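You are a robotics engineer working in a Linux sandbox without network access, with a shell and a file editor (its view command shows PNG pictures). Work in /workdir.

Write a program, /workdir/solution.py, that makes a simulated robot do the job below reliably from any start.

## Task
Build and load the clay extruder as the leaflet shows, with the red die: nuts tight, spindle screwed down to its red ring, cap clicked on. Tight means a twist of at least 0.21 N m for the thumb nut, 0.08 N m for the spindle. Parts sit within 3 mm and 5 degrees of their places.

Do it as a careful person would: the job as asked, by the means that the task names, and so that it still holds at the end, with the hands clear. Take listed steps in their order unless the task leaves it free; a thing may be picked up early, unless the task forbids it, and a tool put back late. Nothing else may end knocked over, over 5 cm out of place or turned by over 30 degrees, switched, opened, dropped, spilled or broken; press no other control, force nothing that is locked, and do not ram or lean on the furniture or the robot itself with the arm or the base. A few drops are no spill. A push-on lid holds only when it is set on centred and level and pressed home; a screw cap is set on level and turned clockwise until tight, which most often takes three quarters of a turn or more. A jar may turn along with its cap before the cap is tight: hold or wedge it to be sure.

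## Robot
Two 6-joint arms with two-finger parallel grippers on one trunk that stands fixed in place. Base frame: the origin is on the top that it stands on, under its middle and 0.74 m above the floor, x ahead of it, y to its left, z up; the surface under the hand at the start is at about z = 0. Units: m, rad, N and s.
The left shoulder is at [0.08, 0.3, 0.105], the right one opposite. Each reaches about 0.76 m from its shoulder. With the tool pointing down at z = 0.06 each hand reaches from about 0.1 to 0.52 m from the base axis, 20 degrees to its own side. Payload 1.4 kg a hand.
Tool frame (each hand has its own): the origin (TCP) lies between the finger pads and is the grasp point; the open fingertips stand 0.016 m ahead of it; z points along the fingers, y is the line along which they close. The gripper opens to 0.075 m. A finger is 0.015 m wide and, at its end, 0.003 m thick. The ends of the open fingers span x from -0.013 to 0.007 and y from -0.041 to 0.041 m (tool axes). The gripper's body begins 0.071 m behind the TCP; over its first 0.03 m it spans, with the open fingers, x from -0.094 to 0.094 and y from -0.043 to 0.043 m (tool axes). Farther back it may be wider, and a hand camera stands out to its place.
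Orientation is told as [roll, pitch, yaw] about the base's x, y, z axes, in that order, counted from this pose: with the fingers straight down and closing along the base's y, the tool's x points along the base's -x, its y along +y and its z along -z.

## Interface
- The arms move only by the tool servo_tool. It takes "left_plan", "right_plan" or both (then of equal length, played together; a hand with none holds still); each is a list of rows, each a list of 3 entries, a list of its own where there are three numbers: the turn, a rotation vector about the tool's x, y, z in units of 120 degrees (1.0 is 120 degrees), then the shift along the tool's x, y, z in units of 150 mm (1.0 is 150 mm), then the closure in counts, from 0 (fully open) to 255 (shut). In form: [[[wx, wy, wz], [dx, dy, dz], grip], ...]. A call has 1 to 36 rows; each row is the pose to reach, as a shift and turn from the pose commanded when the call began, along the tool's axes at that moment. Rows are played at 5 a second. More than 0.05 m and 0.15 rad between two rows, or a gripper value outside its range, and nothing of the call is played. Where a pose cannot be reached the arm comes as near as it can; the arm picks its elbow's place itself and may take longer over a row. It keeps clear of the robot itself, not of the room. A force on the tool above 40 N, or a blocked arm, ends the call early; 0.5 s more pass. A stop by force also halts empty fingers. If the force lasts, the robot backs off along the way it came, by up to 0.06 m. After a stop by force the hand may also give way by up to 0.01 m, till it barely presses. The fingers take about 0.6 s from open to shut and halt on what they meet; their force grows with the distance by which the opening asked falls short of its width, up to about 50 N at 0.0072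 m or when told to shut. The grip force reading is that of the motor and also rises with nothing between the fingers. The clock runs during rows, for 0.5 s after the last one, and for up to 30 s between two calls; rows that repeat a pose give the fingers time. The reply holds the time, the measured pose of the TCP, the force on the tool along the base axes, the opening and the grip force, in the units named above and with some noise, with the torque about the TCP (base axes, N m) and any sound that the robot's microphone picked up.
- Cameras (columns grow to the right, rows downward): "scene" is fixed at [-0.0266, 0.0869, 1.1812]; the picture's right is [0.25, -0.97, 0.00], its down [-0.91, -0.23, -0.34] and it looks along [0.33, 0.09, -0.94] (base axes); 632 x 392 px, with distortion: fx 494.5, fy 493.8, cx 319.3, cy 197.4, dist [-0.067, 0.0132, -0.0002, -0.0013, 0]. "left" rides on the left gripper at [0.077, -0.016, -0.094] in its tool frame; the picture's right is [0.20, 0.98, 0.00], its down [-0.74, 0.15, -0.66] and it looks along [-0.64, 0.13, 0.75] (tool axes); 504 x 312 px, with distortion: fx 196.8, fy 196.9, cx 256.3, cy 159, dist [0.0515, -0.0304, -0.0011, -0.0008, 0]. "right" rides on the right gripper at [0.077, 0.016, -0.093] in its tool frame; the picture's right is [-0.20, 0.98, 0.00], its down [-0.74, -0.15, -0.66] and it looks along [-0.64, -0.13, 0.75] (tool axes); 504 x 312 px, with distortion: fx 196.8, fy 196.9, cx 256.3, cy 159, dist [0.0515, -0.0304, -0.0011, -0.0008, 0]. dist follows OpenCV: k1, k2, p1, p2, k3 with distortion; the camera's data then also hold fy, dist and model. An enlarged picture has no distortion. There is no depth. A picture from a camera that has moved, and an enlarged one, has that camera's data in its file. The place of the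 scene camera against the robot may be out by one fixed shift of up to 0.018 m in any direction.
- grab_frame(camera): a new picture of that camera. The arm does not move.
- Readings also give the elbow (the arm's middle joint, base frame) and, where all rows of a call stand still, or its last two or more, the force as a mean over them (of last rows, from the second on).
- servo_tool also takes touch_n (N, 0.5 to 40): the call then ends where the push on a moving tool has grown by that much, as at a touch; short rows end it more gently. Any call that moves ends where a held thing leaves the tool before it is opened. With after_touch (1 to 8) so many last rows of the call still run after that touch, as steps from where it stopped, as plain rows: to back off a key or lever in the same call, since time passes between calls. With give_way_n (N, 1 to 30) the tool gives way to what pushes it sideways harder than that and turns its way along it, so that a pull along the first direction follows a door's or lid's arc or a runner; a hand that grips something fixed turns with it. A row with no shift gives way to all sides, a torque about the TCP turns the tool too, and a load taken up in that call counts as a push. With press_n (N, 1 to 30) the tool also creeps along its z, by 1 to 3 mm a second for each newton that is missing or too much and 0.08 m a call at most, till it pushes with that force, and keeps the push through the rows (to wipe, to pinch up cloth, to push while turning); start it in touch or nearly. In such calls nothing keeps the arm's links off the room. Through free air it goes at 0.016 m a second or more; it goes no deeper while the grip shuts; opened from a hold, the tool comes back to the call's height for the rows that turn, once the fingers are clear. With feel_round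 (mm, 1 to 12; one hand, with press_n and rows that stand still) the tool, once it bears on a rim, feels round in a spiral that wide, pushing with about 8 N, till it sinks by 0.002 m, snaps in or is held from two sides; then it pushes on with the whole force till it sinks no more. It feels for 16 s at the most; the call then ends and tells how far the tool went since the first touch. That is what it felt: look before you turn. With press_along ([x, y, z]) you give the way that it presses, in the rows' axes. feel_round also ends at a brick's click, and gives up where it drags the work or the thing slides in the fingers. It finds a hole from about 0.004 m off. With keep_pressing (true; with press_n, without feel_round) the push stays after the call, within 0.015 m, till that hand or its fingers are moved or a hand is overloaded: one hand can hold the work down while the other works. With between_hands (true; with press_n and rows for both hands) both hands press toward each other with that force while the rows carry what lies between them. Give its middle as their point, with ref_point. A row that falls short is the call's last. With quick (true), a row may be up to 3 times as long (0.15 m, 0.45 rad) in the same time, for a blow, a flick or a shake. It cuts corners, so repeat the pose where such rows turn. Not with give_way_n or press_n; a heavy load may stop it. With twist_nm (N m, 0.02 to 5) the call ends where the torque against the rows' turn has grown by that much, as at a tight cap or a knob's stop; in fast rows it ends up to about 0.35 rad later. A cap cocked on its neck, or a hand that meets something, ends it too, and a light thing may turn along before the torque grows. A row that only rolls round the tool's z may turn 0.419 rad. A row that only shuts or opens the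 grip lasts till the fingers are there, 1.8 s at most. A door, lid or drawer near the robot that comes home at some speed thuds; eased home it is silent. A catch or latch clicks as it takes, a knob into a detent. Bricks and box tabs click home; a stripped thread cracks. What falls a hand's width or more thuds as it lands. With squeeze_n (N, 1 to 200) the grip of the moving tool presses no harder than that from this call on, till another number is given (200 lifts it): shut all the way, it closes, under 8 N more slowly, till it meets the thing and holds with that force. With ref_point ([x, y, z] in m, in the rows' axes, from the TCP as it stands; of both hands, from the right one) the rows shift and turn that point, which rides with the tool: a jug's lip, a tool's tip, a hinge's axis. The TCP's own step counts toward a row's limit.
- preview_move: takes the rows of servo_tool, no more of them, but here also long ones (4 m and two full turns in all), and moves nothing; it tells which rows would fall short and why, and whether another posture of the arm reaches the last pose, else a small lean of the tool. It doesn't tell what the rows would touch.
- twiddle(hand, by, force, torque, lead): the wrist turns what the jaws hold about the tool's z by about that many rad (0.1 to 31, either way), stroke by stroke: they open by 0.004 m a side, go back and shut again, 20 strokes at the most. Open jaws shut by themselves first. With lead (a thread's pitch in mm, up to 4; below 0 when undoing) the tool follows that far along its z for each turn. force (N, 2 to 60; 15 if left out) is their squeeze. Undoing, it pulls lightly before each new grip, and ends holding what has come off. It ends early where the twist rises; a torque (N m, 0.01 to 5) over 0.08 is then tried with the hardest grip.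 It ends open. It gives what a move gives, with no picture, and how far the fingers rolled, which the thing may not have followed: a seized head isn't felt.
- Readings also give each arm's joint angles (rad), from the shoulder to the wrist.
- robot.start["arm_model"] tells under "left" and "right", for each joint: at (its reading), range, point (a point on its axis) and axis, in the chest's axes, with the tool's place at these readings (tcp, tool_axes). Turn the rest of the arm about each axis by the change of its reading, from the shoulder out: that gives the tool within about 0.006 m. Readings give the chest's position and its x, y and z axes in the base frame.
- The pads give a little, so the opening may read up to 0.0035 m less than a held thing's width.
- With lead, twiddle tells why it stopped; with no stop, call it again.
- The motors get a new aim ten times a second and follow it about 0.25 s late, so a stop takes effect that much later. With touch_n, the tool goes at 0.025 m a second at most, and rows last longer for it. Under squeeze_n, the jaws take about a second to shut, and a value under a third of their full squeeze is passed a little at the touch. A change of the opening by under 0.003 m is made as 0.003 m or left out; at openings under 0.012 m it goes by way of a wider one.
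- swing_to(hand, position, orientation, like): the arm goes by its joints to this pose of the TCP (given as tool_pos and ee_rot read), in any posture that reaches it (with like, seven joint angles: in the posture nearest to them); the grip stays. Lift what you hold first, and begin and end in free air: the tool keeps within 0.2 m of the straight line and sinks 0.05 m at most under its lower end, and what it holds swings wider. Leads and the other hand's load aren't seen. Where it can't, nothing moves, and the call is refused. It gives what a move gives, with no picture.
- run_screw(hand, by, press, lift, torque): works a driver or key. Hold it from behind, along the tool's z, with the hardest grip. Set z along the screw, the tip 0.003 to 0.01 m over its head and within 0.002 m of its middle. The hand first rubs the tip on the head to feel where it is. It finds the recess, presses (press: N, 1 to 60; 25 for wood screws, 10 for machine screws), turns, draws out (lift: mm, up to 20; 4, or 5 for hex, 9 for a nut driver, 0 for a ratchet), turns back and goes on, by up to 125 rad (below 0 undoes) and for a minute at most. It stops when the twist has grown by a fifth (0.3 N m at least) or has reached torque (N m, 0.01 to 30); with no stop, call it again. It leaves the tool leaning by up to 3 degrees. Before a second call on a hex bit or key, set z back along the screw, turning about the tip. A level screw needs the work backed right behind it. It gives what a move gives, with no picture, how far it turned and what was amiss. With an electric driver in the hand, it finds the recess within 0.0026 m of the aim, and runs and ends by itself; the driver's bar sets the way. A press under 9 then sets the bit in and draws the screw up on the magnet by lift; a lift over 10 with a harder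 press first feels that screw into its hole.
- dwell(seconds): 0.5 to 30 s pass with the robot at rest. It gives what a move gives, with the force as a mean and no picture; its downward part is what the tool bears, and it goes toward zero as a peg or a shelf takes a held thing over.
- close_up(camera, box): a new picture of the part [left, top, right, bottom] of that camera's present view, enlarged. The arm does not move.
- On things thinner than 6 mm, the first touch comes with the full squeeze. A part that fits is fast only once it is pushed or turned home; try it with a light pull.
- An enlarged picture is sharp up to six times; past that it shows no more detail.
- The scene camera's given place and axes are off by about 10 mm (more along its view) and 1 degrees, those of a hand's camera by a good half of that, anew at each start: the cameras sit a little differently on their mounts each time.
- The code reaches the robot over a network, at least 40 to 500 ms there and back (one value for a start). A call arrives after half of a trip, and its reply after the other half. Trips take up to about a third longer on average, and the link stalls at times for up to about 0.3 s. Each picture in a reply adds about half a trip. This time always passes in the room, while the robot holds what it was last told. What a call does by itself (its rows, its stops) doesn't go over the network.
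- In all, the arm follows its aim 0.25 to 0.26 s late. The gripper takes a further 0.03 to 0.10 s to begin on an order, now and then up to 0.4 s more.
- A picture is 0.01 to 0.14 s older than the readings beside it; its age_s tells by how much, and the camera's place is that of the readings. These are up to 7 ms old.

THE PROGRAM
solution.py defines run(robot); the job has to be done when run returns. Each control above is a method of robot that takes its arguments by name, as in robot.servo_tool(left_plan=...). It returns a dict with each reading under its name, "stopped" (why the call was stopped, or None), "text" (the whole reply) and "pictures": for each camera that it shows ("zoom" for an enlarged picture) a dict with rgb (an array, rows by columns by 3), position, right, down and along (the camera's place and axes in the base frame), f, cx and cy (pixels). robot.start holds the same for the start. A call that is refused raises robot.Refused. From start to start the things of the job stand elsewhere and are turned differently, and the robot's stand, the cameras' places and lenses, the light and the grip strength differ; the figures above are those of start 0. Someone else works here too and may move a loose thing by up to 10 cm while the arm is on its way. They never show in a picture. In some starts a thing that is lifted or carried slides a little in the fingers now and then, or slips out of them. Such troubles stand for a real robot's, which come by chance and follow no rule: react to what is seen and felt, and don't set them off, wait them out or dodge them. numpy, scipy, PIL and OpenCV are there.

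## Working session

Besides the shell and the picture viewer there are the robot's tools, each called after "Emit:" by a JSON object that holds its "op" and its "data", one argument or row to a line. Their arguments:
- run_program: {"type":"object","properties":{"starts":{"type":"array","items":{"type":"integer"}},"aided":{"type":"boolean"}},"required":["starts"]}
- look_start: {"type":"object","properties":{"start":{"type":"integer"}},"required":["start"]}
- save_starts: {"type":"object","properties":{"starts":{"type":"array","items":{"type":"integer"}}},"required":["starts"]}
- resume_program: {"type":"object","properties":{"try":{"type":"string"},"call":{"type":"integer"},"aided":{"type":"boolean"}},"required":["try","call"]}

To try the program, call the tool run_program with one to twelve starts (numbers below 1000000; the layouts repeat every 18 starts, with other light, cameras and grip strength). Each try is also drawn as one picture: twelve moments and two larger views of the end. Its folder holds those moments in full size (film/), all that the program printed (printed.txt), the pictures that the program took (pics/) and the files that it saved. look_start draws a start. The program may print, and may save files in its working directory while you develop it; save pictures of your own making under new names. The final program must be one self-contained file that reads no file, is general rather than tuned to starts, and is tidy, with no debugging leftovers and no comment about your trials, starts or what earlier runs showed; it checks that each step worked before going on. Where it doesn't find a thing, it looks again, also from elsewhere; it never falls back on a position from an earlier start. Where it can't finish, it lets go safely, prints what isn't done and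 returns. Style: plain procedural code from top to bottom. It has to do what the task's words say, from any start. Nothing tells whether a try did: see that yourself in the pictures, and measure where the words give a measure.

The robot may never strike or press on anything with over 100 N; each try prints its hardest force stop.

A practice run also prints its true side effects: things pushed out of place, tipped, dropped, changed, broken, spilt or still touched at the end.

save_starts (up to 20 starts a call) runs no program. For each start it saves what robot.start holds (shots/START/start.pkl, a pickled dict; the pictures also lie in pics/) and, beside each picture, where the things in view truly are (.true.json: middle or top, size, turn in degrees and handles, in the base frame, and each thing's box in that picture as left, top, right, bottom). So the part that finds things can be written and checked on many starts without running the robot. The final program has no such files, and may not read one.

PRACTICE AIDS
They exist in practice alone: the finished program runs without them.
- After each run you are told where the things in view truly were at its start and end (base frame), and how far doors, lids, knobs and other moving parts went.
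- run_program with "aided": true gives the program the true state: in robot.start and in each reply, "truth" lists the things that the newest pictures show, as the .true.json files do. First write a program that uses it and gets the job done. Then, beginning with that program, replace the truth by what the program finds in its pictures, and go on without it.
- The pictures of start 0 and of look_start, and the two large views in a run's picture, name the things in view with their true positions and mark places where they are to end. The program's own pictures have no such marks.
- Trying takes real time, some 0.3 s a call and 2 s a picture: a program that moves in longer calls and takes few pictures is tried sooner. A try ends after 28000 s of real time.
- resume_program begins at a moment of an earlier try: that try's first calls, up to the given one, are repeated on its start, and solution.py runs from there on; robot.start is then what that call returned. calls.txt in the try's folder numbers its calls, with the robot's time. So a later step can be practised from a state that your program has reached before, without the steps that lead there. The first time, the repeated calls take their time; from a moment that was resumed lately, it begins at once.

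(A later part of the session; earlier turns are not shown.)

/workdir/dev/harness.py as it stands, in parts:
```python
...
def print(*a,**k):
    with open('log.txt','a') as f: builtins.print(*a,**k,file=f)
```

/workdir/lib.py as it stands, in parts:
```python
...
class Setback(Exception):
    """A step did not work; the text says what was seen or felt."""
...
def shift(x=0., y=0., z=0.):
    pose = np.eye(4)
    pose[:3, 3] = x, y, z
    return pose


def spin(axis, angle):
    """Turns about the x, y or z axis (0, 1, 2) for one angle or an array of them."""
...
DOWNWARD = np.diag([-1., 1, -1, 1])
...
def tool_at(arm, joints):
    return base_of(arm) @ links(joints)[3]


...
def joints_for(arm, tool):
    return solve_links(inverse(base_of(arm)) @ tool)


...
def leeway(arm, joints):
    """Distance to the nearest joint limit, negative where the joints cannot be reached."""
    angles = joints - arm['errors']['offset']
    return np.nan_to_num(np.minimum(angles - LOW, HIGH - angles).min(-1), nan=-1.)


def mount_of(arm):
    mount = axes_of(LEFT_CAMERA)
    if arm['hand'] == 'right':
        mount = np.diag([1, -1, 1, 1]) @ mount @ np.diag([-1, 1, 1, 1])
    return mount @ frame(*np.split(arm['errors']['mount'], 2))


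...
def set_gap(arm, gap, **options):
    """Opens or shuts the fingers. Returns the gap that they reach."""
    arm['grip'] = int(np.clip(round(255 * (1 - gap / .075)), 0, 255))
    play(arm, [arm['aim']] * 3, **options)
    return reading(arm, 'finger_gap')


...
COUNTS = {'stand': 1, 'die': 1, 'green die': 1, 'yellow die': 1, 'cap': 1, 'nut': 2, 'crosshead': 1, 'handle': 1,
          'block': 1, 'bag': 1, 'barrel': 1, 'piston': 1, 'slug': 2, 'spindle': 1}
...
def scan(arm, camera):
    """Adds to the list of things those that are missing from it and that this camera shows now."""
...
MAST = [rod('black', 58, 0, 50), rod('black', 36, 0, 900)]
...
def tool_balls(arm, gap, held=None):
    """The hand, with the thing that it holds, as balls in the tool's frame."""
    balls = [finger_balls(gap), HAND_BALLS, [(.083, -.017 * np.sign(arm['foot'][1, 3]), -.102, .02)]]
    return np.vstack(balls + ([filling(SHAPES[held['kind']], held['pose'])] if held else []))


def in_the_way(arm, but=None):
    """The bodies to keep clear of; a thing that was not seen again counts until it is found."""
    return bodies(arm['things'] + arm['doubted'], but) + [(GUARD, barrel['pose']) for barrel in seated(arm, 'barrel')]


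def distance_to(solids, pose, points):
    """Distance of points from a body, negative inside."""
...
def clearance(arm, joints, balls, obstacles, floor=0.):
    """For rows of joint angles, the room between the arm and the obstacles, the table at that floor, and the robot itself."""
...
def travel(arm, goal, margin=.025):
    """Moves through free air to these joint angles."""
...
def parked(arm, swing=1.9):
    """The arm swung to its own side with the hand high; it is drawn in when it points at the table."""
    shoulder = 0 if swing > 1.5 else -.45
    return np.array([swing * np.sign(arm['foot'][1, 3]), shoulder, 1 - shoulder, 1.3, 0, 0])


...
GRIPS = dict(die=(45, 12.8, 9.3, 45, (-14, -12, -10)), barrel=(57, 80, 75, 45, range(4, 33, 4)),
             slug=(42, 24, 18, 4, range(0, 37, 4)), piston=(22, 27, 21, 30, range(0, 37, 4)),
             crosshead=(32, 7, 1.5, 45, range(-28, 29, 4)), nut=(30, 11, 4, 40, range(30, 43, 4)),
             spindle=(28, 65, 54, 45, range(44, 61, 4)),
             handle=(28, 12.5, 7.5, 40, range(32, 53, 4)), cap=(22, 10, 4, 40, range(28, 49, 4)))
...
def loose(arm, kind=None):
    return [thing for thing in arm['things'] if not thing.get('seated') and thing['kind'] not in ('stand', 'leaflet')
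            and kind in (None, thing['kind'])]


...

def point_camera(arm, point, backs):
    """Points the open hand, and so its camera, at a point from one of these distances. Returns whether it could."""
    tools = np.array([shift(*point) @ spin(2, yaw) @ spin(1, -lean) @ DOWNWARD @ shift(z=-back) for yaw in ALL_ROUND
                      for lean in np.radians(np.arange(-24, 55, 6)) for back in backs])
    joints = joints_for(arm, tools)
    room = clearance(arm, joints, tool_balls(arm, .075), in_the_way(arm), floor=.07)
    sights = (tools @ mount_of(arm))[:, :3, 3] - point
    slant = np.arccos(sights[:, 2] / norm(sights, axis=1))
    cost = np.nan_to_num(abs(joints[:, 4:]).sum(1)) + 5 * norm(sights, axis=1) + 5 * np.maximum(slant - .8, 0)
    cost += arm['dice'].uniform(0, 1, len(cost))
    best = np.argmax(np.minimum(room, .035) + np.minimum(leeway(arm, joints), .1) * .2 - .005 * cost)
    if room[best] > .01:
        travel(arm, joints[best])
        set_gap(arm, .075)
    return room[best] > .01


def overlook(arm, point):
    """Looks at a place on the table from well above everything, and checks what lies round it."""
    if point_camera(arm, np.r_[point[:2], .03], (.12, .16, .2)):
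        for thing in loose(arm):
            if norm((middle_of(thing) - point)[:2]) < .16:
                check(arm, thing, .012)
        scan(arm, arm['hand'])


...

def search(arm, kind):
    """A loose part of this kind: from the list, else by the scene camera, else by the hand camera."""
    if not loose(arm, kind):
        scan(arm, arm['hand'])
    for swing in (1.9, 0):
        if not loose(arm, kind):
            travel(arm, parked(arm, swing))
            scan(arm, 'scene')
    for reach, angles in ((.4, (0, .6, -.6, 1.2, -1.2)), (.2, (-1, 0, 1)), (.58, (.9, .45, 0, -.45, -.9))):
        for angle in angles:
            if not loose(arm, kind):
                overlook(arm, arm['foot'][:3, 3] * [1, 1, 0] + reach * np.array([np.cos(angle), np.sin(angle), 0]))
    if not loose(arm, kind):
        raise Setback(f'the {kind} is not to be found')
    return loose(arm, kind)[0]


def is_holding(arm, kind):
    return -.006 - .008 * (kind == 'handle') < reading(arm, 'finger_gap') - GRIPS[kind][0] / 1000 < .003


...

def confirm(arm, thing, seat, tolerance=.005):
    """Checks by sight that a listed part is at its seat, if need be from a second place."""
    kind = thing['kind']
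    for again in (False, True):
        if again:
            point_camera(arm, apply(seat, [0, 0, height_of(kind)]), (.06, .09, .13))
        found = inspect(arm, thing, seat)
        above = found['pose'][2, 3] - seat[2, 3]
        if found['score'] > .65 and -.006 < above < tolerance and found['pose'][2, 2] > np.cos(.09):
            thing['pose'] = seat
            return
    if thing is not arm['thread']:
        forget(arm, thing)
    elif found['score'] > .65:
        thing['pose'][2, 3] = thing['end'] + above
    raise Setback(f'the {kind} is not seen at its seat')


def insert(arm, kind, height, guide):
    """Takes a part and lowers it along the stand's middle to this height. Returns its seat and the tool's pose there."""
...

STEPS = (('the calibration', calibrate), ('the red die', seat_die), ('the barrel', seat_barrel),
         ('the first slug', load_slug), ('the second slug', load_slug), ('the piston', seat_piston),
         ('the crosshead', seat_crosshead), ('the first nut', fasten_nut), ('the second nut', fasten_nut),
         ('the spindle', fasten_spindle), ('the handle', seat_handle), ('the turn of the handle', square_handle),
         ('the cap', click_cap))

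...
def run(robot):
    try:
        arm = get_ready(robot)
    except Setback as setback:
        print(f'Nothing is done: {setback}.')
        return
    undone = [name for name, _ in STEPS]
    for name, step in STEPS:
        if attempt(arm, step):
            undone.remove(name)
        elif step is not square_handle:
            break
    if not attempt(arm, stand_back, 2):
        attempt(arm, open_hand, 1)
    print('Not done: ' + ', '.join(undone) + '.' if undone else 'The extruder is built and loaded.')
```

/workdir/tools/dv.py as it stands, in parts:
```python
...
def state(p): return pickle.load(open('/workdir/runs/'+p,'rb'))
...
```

View /tmp/m.png

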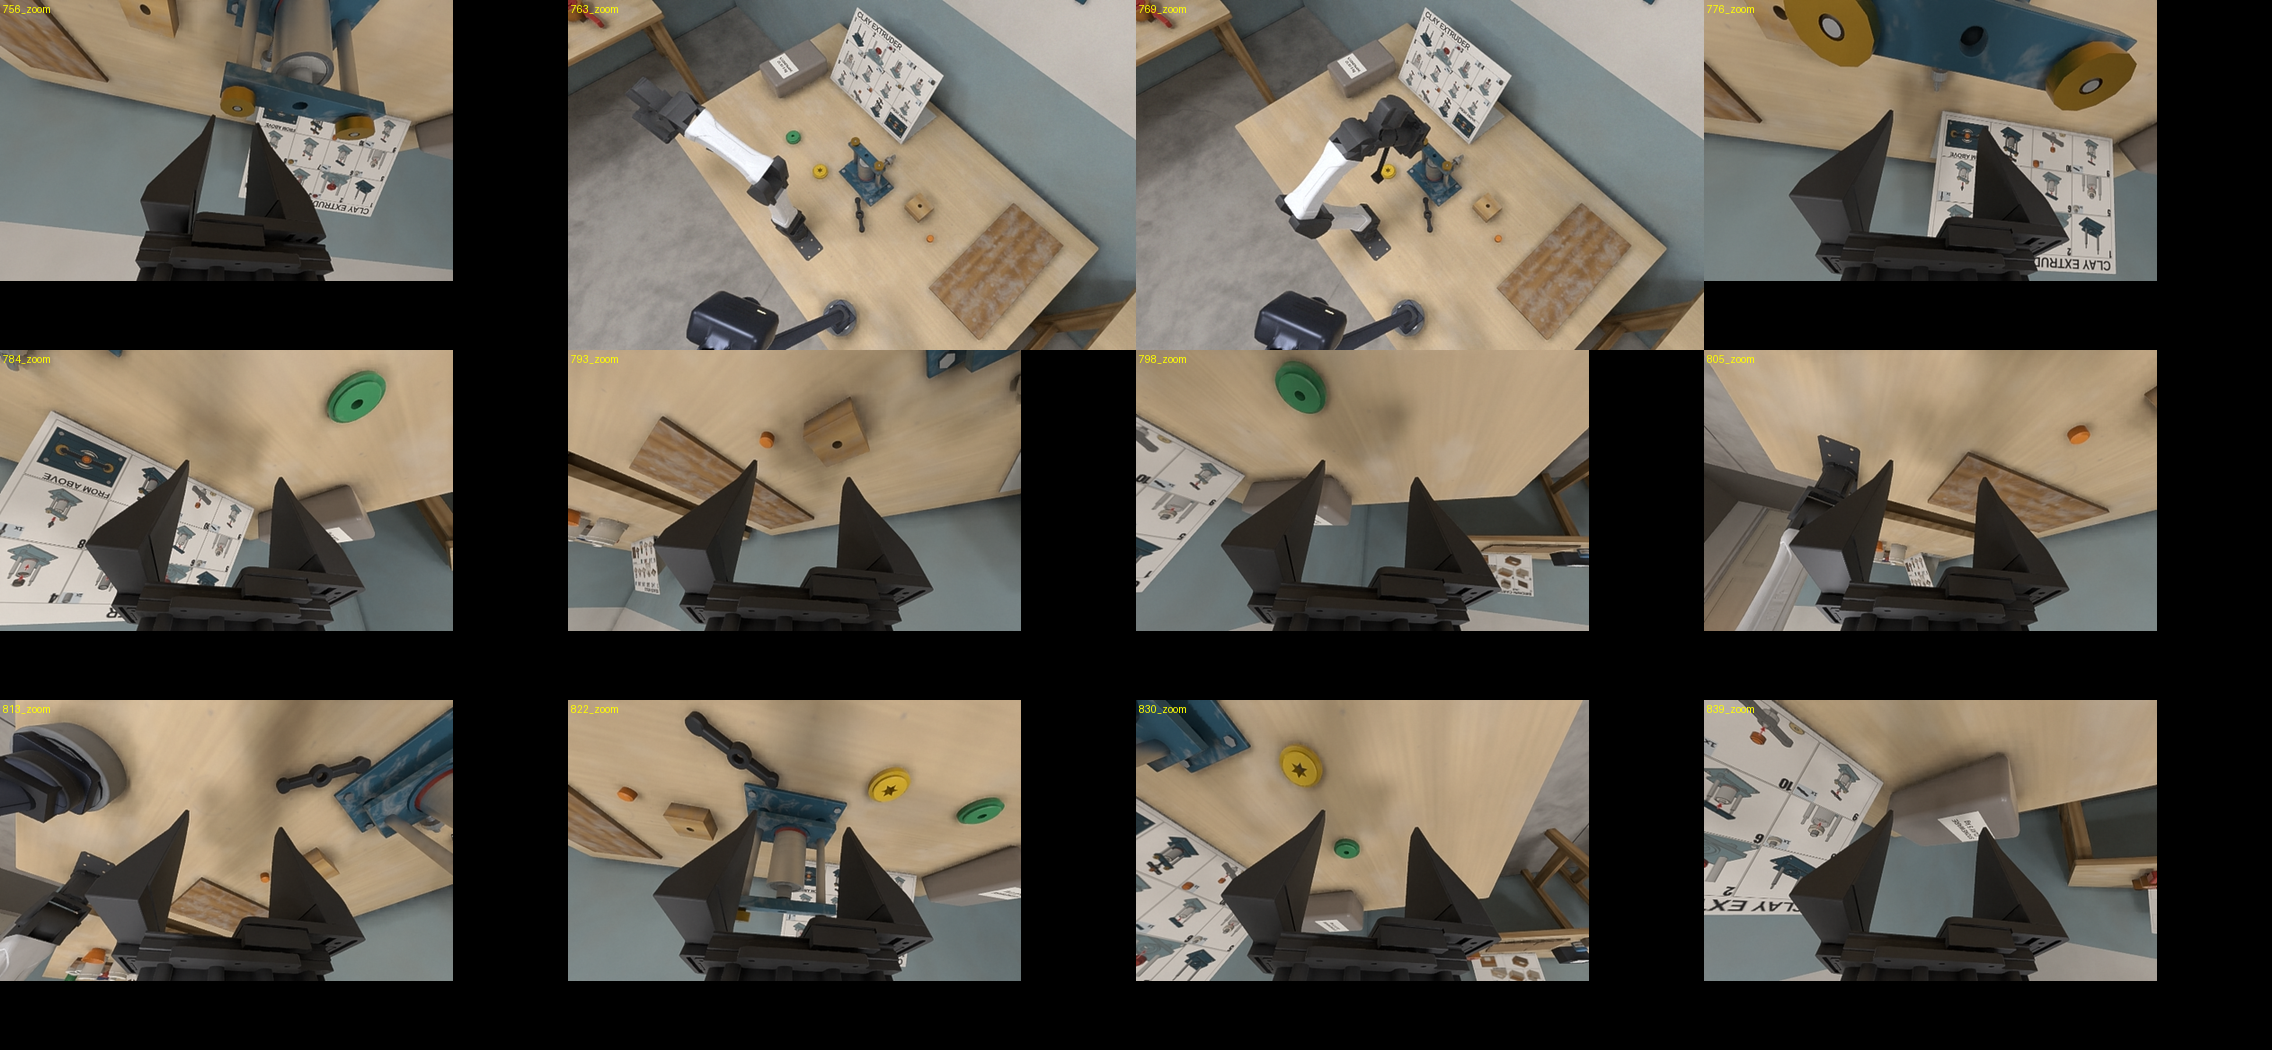

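```bash
cd /workdir && python3 - <<'E'
import sys,re;sys.path.insert(0,'tools');from sub import sub
s=open('src/A_handle.py').read()
a=s.index('def point_camera(');b=s.index('def overlook(')
s=s[:a]+'''def point_camera(arm, point, near, far):
    """Points the open hand at a point from this range of distances, with nothing in the camera's way. Returns whether it could."""
    way, lean, roll, back = arm['dice'].uniform([-np.pi, 0, -np.pi, near], [np.pi, 1.05, np.pi, far], (6000, 4)).T
    tools = shift(*point) @ spin(2, way) @ spin(1, -lean) @ spin(2, roll) @ DOWNWARD
    tools[:, :3, 3] -= back[:, None] * tools[:, :3, 2]
    tools = tools[leeway(arm, joints_for(arm, tools)) > .08][:500]
    if not len(tools):
        return False
    joints, sights = joints_for(arm, tools), (tools @ mount_of(arm))[:, :3, 3] - point
    lines = point + np.linspace(.15, 1, 12)[:, None, None] * sights
    beside = np.min([distance_to(solids, pose, lines) for solids, pose in in_the_way(arm) + [(MAST, np.eye(4))]], 0)
    slant = np.arccos(sights[:, 2] / norm(sights, axis=1))
    cost = abs(joints[:, 4:]).sum(1) + 5 * norm(sights, axis=1) + 5 * np.maximum(slant - .8, 0) + 30 * np.maximum(.04 - beside, 0).sum(0)
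    room = clearance(arm, joints, tool_balls(arm, .075), in_the_way(arm), floor=.07)
    best = np.argmax(np.minimum(room, .035) - .003 * cost - (room < .012))
    if room[best] >= .012:
        travel(arm, joints[best])
        set_gap(arm, .075)
    return room[best] >= .012


'''+s[b:]
s=s.replace("np.r_[point[:2], .03], (.12, .16, .2))","np.r_[point[:2], .03], .11, .2)")
a=s.index('def search(');b=s.index('def is_holding(')
s=s[:a]+'''def search(arm, kind, count=1):
    """A loose part of this kind, once so many are listed: found by the scene camera, else by the hand camera."""
    def lacking():
        return len(loose(arm, kind)) < count

    if lacking():
        scan(arm, arm['hand'])
    for swing in (1.9, 0):
        if lacking():
            travel(arm, parked(arm, swing))
            scan(arm, 'scene')
    for reach, angles in ((.4, (0, .6, -.6, 1.2, -1.2)), (.2, (-1, 0, 1)), (.58, (.9, .45, 0, -.45, -.9))):
        for angle in angles:
            if lacking():
                overlook(arm, arm['foot'][:3, 3] * [1, 1, 0] + reach * np.array([np.cos(angle), np.sin(angle), 0]))
    if lacking():
        raise Setback(f'the {kind} is not to be found')
    return loose(arm, kind)[0]


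'''+s[b:]
open('src/A_handle.py','w').write(s)
sub('src/C_job.py',"(.06, .09, .13))",".06, .13)")
sub('src/C_job.py',"def confirm(",'''def take_stock(arm):
    """Finds the parts that the scene camera has missed, while the stand is still bare."""
    for kind in GRIPS:
        search(arm, kind, COUNTS[kind])


def confirm(''')
sub('src/C_job.py',"""STEPS = (('the calibration', calibrate), ('the red die', seat_die), ('the barrel', seat_barrel),
         ('the first slug', load_slug), ('the second slug', load_slug), ('the piston', seat_piston),
         ('the crosshead', seat_crosshead), ('the first nut', fasten_nut), ('the second nut', fasten_nut),
         ('the spindle', fasten_spindle), ('the handle', seat_handle), ('the turn of the handle', square_handle),
         ('the cap', click_cap))""","""STEPS = (('the calibration', calibrate), ('the search for all parts', take_stock), ('the red die', seat_die),
         ('the barrel', seat_barrel), ('the first slug', load_slug), ('the second slug', load_slug),
         ('the piston', seat_piston), ('the crosshead', seat_crosshead), ('the first nut', fasten_nut),
         ('the second nut', fasten_nut), ('the spindle', fasten_spindle), ('the handle', seat_handle),
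         ('the turn of the handle', square_handle), ('the cap', click_cap))""")
sub('src/C_job.py',"elif step is not square_handle:","elif step not in (take_stock, square_handle):")
E
python3 tools/build.py lib; python3 - <<'E'
import sys;sys.path.insert(0,'/workdir/tools')
from fake import *
import lib
lib.travel=lambda arm,j,*a:print('  joints',j,'eye',(tool_at(arm,j)@mount_of(arm))[:3,3]*1e3);lib.set_gap=lambda *a:0
for st,pts in (('048_start17/state_09.pkl',[(.46,.3),(.46,.3),(.46,.3),(.257,.213),(.38,0),(.6,.3)]),('048_start17/state_01.pkl',[(.46,.3),(.46,.3)]),('047_start12/state_10.pkl',[(.06,.1),(.06,.1),(.2,-.43),(.52,.1)])):
    arm=state(st)
    for p in pts:
        t=time.time();print(p,point_camera(arm,np.r_[p,.03],.11,.2),'%.2f s'%(time.time()-t))
E
grep -n " 45[0-3]\.[0-9] s" runs/048_start5/calls.txt; cat dev/t2.py | head -20
```

```text
  joints [ 0.74  0.49  1.42  1.43 -0.83  0.29] eye [315.04 420.9  255.22]
(0.46, 0.3) True 0.12 s
  joints [-0.27  0.52  1.17  1.4   0.47  0.65] eye [363.43 171.7  188.  ]
(0.46, 0.3) True 0.11 s
  joints [-0.57  0.53  1.27  1.42  0.72 -0.13] eye [313.86 187.46 219.17]
(0.46, 0.3) True 0.11 s
  joints [-0.5  -0.47  2.09  1.22  0.05 -0.03] eye [122.33 254.46 213.8 ]
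(0.257, 0.213) True 0.09 s
  joints [-0.81  0.6   0.98  1.37  0.11  0.11] eye [268.63  45.76 214.27]
(0.38, 0) True 0.08 s
  joints [ 0.03  0.68  0.67  1.38 -0.06 -0.12] eye [419.01 303.05 245.08]
(0.6, 0.3) True 0.10 s
  joints [ 0.07  0.54  1.06  1.43 -0.08  0.09] eye [361.11 287.56 234.77]
(0.46, 0.3) True 0.09 s
  joints [ 0.06  0.55  1.04  1.44 -0.1  -0.09] eye [359.58 305.41 231.56]
(0.46, 0.3) True 0.09 s
  joints [1.35 0.41 1.22 1.34 0.31 0.09] eye [ 92.26 -32.56 231.41]
(0.06, 0.1) True 0.07 s
  joints [1.35 0.42 1.29 1.27 0.33 0.04] eye [ 86.72 -25.4  211.47]
(0.06, 0.1) True 0.07 s
  joints [-0.78 -0.12  1.86  1.42  0.02  0.  ] eye [ 146.15 -365.22  241.36]
(0.2, -0.43) True 0.06 s
  joints [ 0.66  0.75  0.74  1.1   0.06 -0.41] eye [346.71  10.08 200.69]
(0.52, 0.1) True 0.09 s
291:291 451.1 s servo_tool
292:292 452.8 s servo_tool
293:293 453.1 s close_up
def preview(arm,joints):
    moves=inverse(links(arm['aim'])[3])@links(np.array(joints))[3]
    rows=[[(rotvec(m)/np.radians(120)).tolist(),(m[:3,3]/.15).tolist(),0] for m in moves]
    return arm['robot'].preview_move(**{arm['hand']+'_plan':rows})
def run(robot):
    arms=[new_arm(robot,h) for h in ('left','right')]
    for arm in arms:
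        rise(arm,.18);follow(arm,divide(motors(arm),parked(arm,1.9)))
    arm=arms[1];arm['errors']['base']*=0
    home=np.array([0,-.3,1.6,1.2,0,0.]);follow(arm,divide(motors(arm),home))
    d=np.random.default_rng(int(abs(robot.start['left_tool_pos'][0])*1e4));out=[];balls=tool_balls(arm,.075)
    while len(out)<450:
        r=d.uniform(.05,.36);a=d.uniform(-2.4,2.4)
        T=shift(.06+r*np.cos(a),-.3+r*np.sin(a),d.uniform(.01,.25))@spin(2,d.uniform(-3.2,3.2))@spin(1,d.uniform(-1,.7))@DOWNWARD
        q=joints_for(arm,T)
        if leeway(arm,q)<.05: continue
        c=clearance(arm,q,balls,[],floor=-1)[0]/2.5
        if not -.02<c<.06: continue
        mid=home.copy();mid[[0,5]]=q[[0,5]]*[.6,1]
        path=list(np.linspace(arm['aim'],mid,6)[1:])+list(np.linspace(mid,q,17)[1:])
```

```bash
cd /workdir && wc -l src/*.py && cat src/B_screw.py
```

```text
   63 src/1_geometry.py
   84 src/2_shapes.py
  154 src/3_fit.py
  116 src/4_arm.py
  128 src/5_motion.py
  220 src/6_find.py
  183 src/7_route.py
  115 src/8_calibrate.py
  142 src/9_grasp.py
  270 src/A_handle.py
   72 src/B_screw.py
  243 src/C_job.py
 1790 total
# ---------------------------------------------------------------- screwing

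# pitch (m), how far the part goes down its thread (m), the twist that ends a stroke (N m), squeeze (N)
THREADS = dict(nut=(.00125, .007, .35, 60), spindle=(.00175, .011, .27, 50))


def stroke_yaws(arm, axis, grip):
    """The widest clear run of yaws through which the hand can turn the held part on this axis, clockwise."""
    yaws = np.radians(np.arange(120, -121, -4))
    tools = axis @ spin(2, yaws) @ grip
    gap, depth = GRIPS[arm['held']['kind']][0] / 1000 + .012, THREADS[arm['held']['kind']][1]
    clear = ease(arm, np.stack([shift(z=z) @ tools for z in (.01, -.001 - depth)], 1), gap, in_the_way(arm)) > 0
    run = max(np.split(np.arange(len(yaws)), np.flatnonzero(~clear)), key=len)
    if len(run) < 12:
        raise Setback('there is no room to turn the hand')
    return yaws[run[clear[run]]]


def start_thread(arm, kind, seat, guide):
    """Takes a part, sets it on its thread above this seat and lists it there."""
    depth = THREADS[kind][1]
    axis = shift(*seat[:3, 3] + [0, 0, depth + .001])
    take(arm, kind, axis)
    yaws = stroke_yaws(arm, axis, inverse(arm['held']['pose']))
    goal = bring(arm, axis @ spin(2, yaws[0]), guide)
    lower(arm, goal)
    axis[2, 3] = (goal @ arm['held']['pose'])[2, 3] - .001
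    arm['thread'] = list_seated(arm, kind, axis)
    arm['thread'].update(end=axis[2, 3] - depth, yaws=yaws, grip=inverse(arm['held']['pose']))


def stroke(arm, thread):
    """Turns the held part down its thread. Returns the angle turned and why the stroke ended early, if it did."""
    (pitch, _, twist, _), yaws = THREADS[thread['kind']], thread['yaws']
    tools = np.array([shift(z=pitch * (yaw - yaws[0]) / 2 / np.pi) @ thread['pose'] @ spin(2, yaw) for yaw in yaws]) @ thread['grip']
    stopped = follow(arm, aims_for(arm, tools), push=1, twist_nm=twist)
    turned = yaws[0] - heading(tool_now(arm) @ inverse(thread['grip']))
    thread['pose'][2, 3] = max(thread['pose'][2, 3] - pitch * turned / 2 / np.pi, thread['end'])
    return turned, stopped


def regrip(arm, thread):
    """Opens the fingers, brings the hand to where its strokes begin, from round or above the thread, and grips again."""
    kind, axis, grip, first = thread['kind'], thread['pose'], thread['grip'], thread['yaws'][0]
    start, gap = axis @ spin(2, first) @ grip, GRIPS[kind][0] / 1000 + .012
    if arm['held']:
        arm['held'] = None
        set_gap(arm, gap)
        follow(arm, aims_for(arm, axis @ spin(2, np.linspace(heading(tool_now(arm) @ inverse(grip)), first, 16)) @ grip))
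    else:
        set_gap(arm, gap)
        travel(arm, joints_for(arm, leaned(arm, shift(z=hover_back(kind)) @ start)))
        plumb(arm, start, hover_back(kind), 0)
    settle(arm, start, .0015)
    set_gap(arm, 0, squeeze_n=THREADS[kind][3])
    arm['held'] = dict(kind=kind, pose=inverse(grip))
    if not is_holding(arm, kind):
        forget(arm, thread)
        arm['thread'] = None
        raise Setback(f'the {kind} is not on its thread')


def screw_down(arm, thread):
    """Turns a part past the end of its thread by count, until strokes end early by their twist or by slipping."""
    turns, stops, blocked = (thread['pose'][2, 3] - thread['end']) / THREADS[thread['kind']][0], [], 0
    while turns > -3 and blocked < 5 and (turns > -1.3 or sum(stops[-4:]) < 3):
        if stops or not arm['held']:
            regrip(arm, thread)
        turned, stopped = stroke(arm, thread)
        turns -= max(turned, .2) / 2 / np.pi
        blocked = blocked + 1 if turned < .6 else 0
        stops.append(bool(stopped))
```

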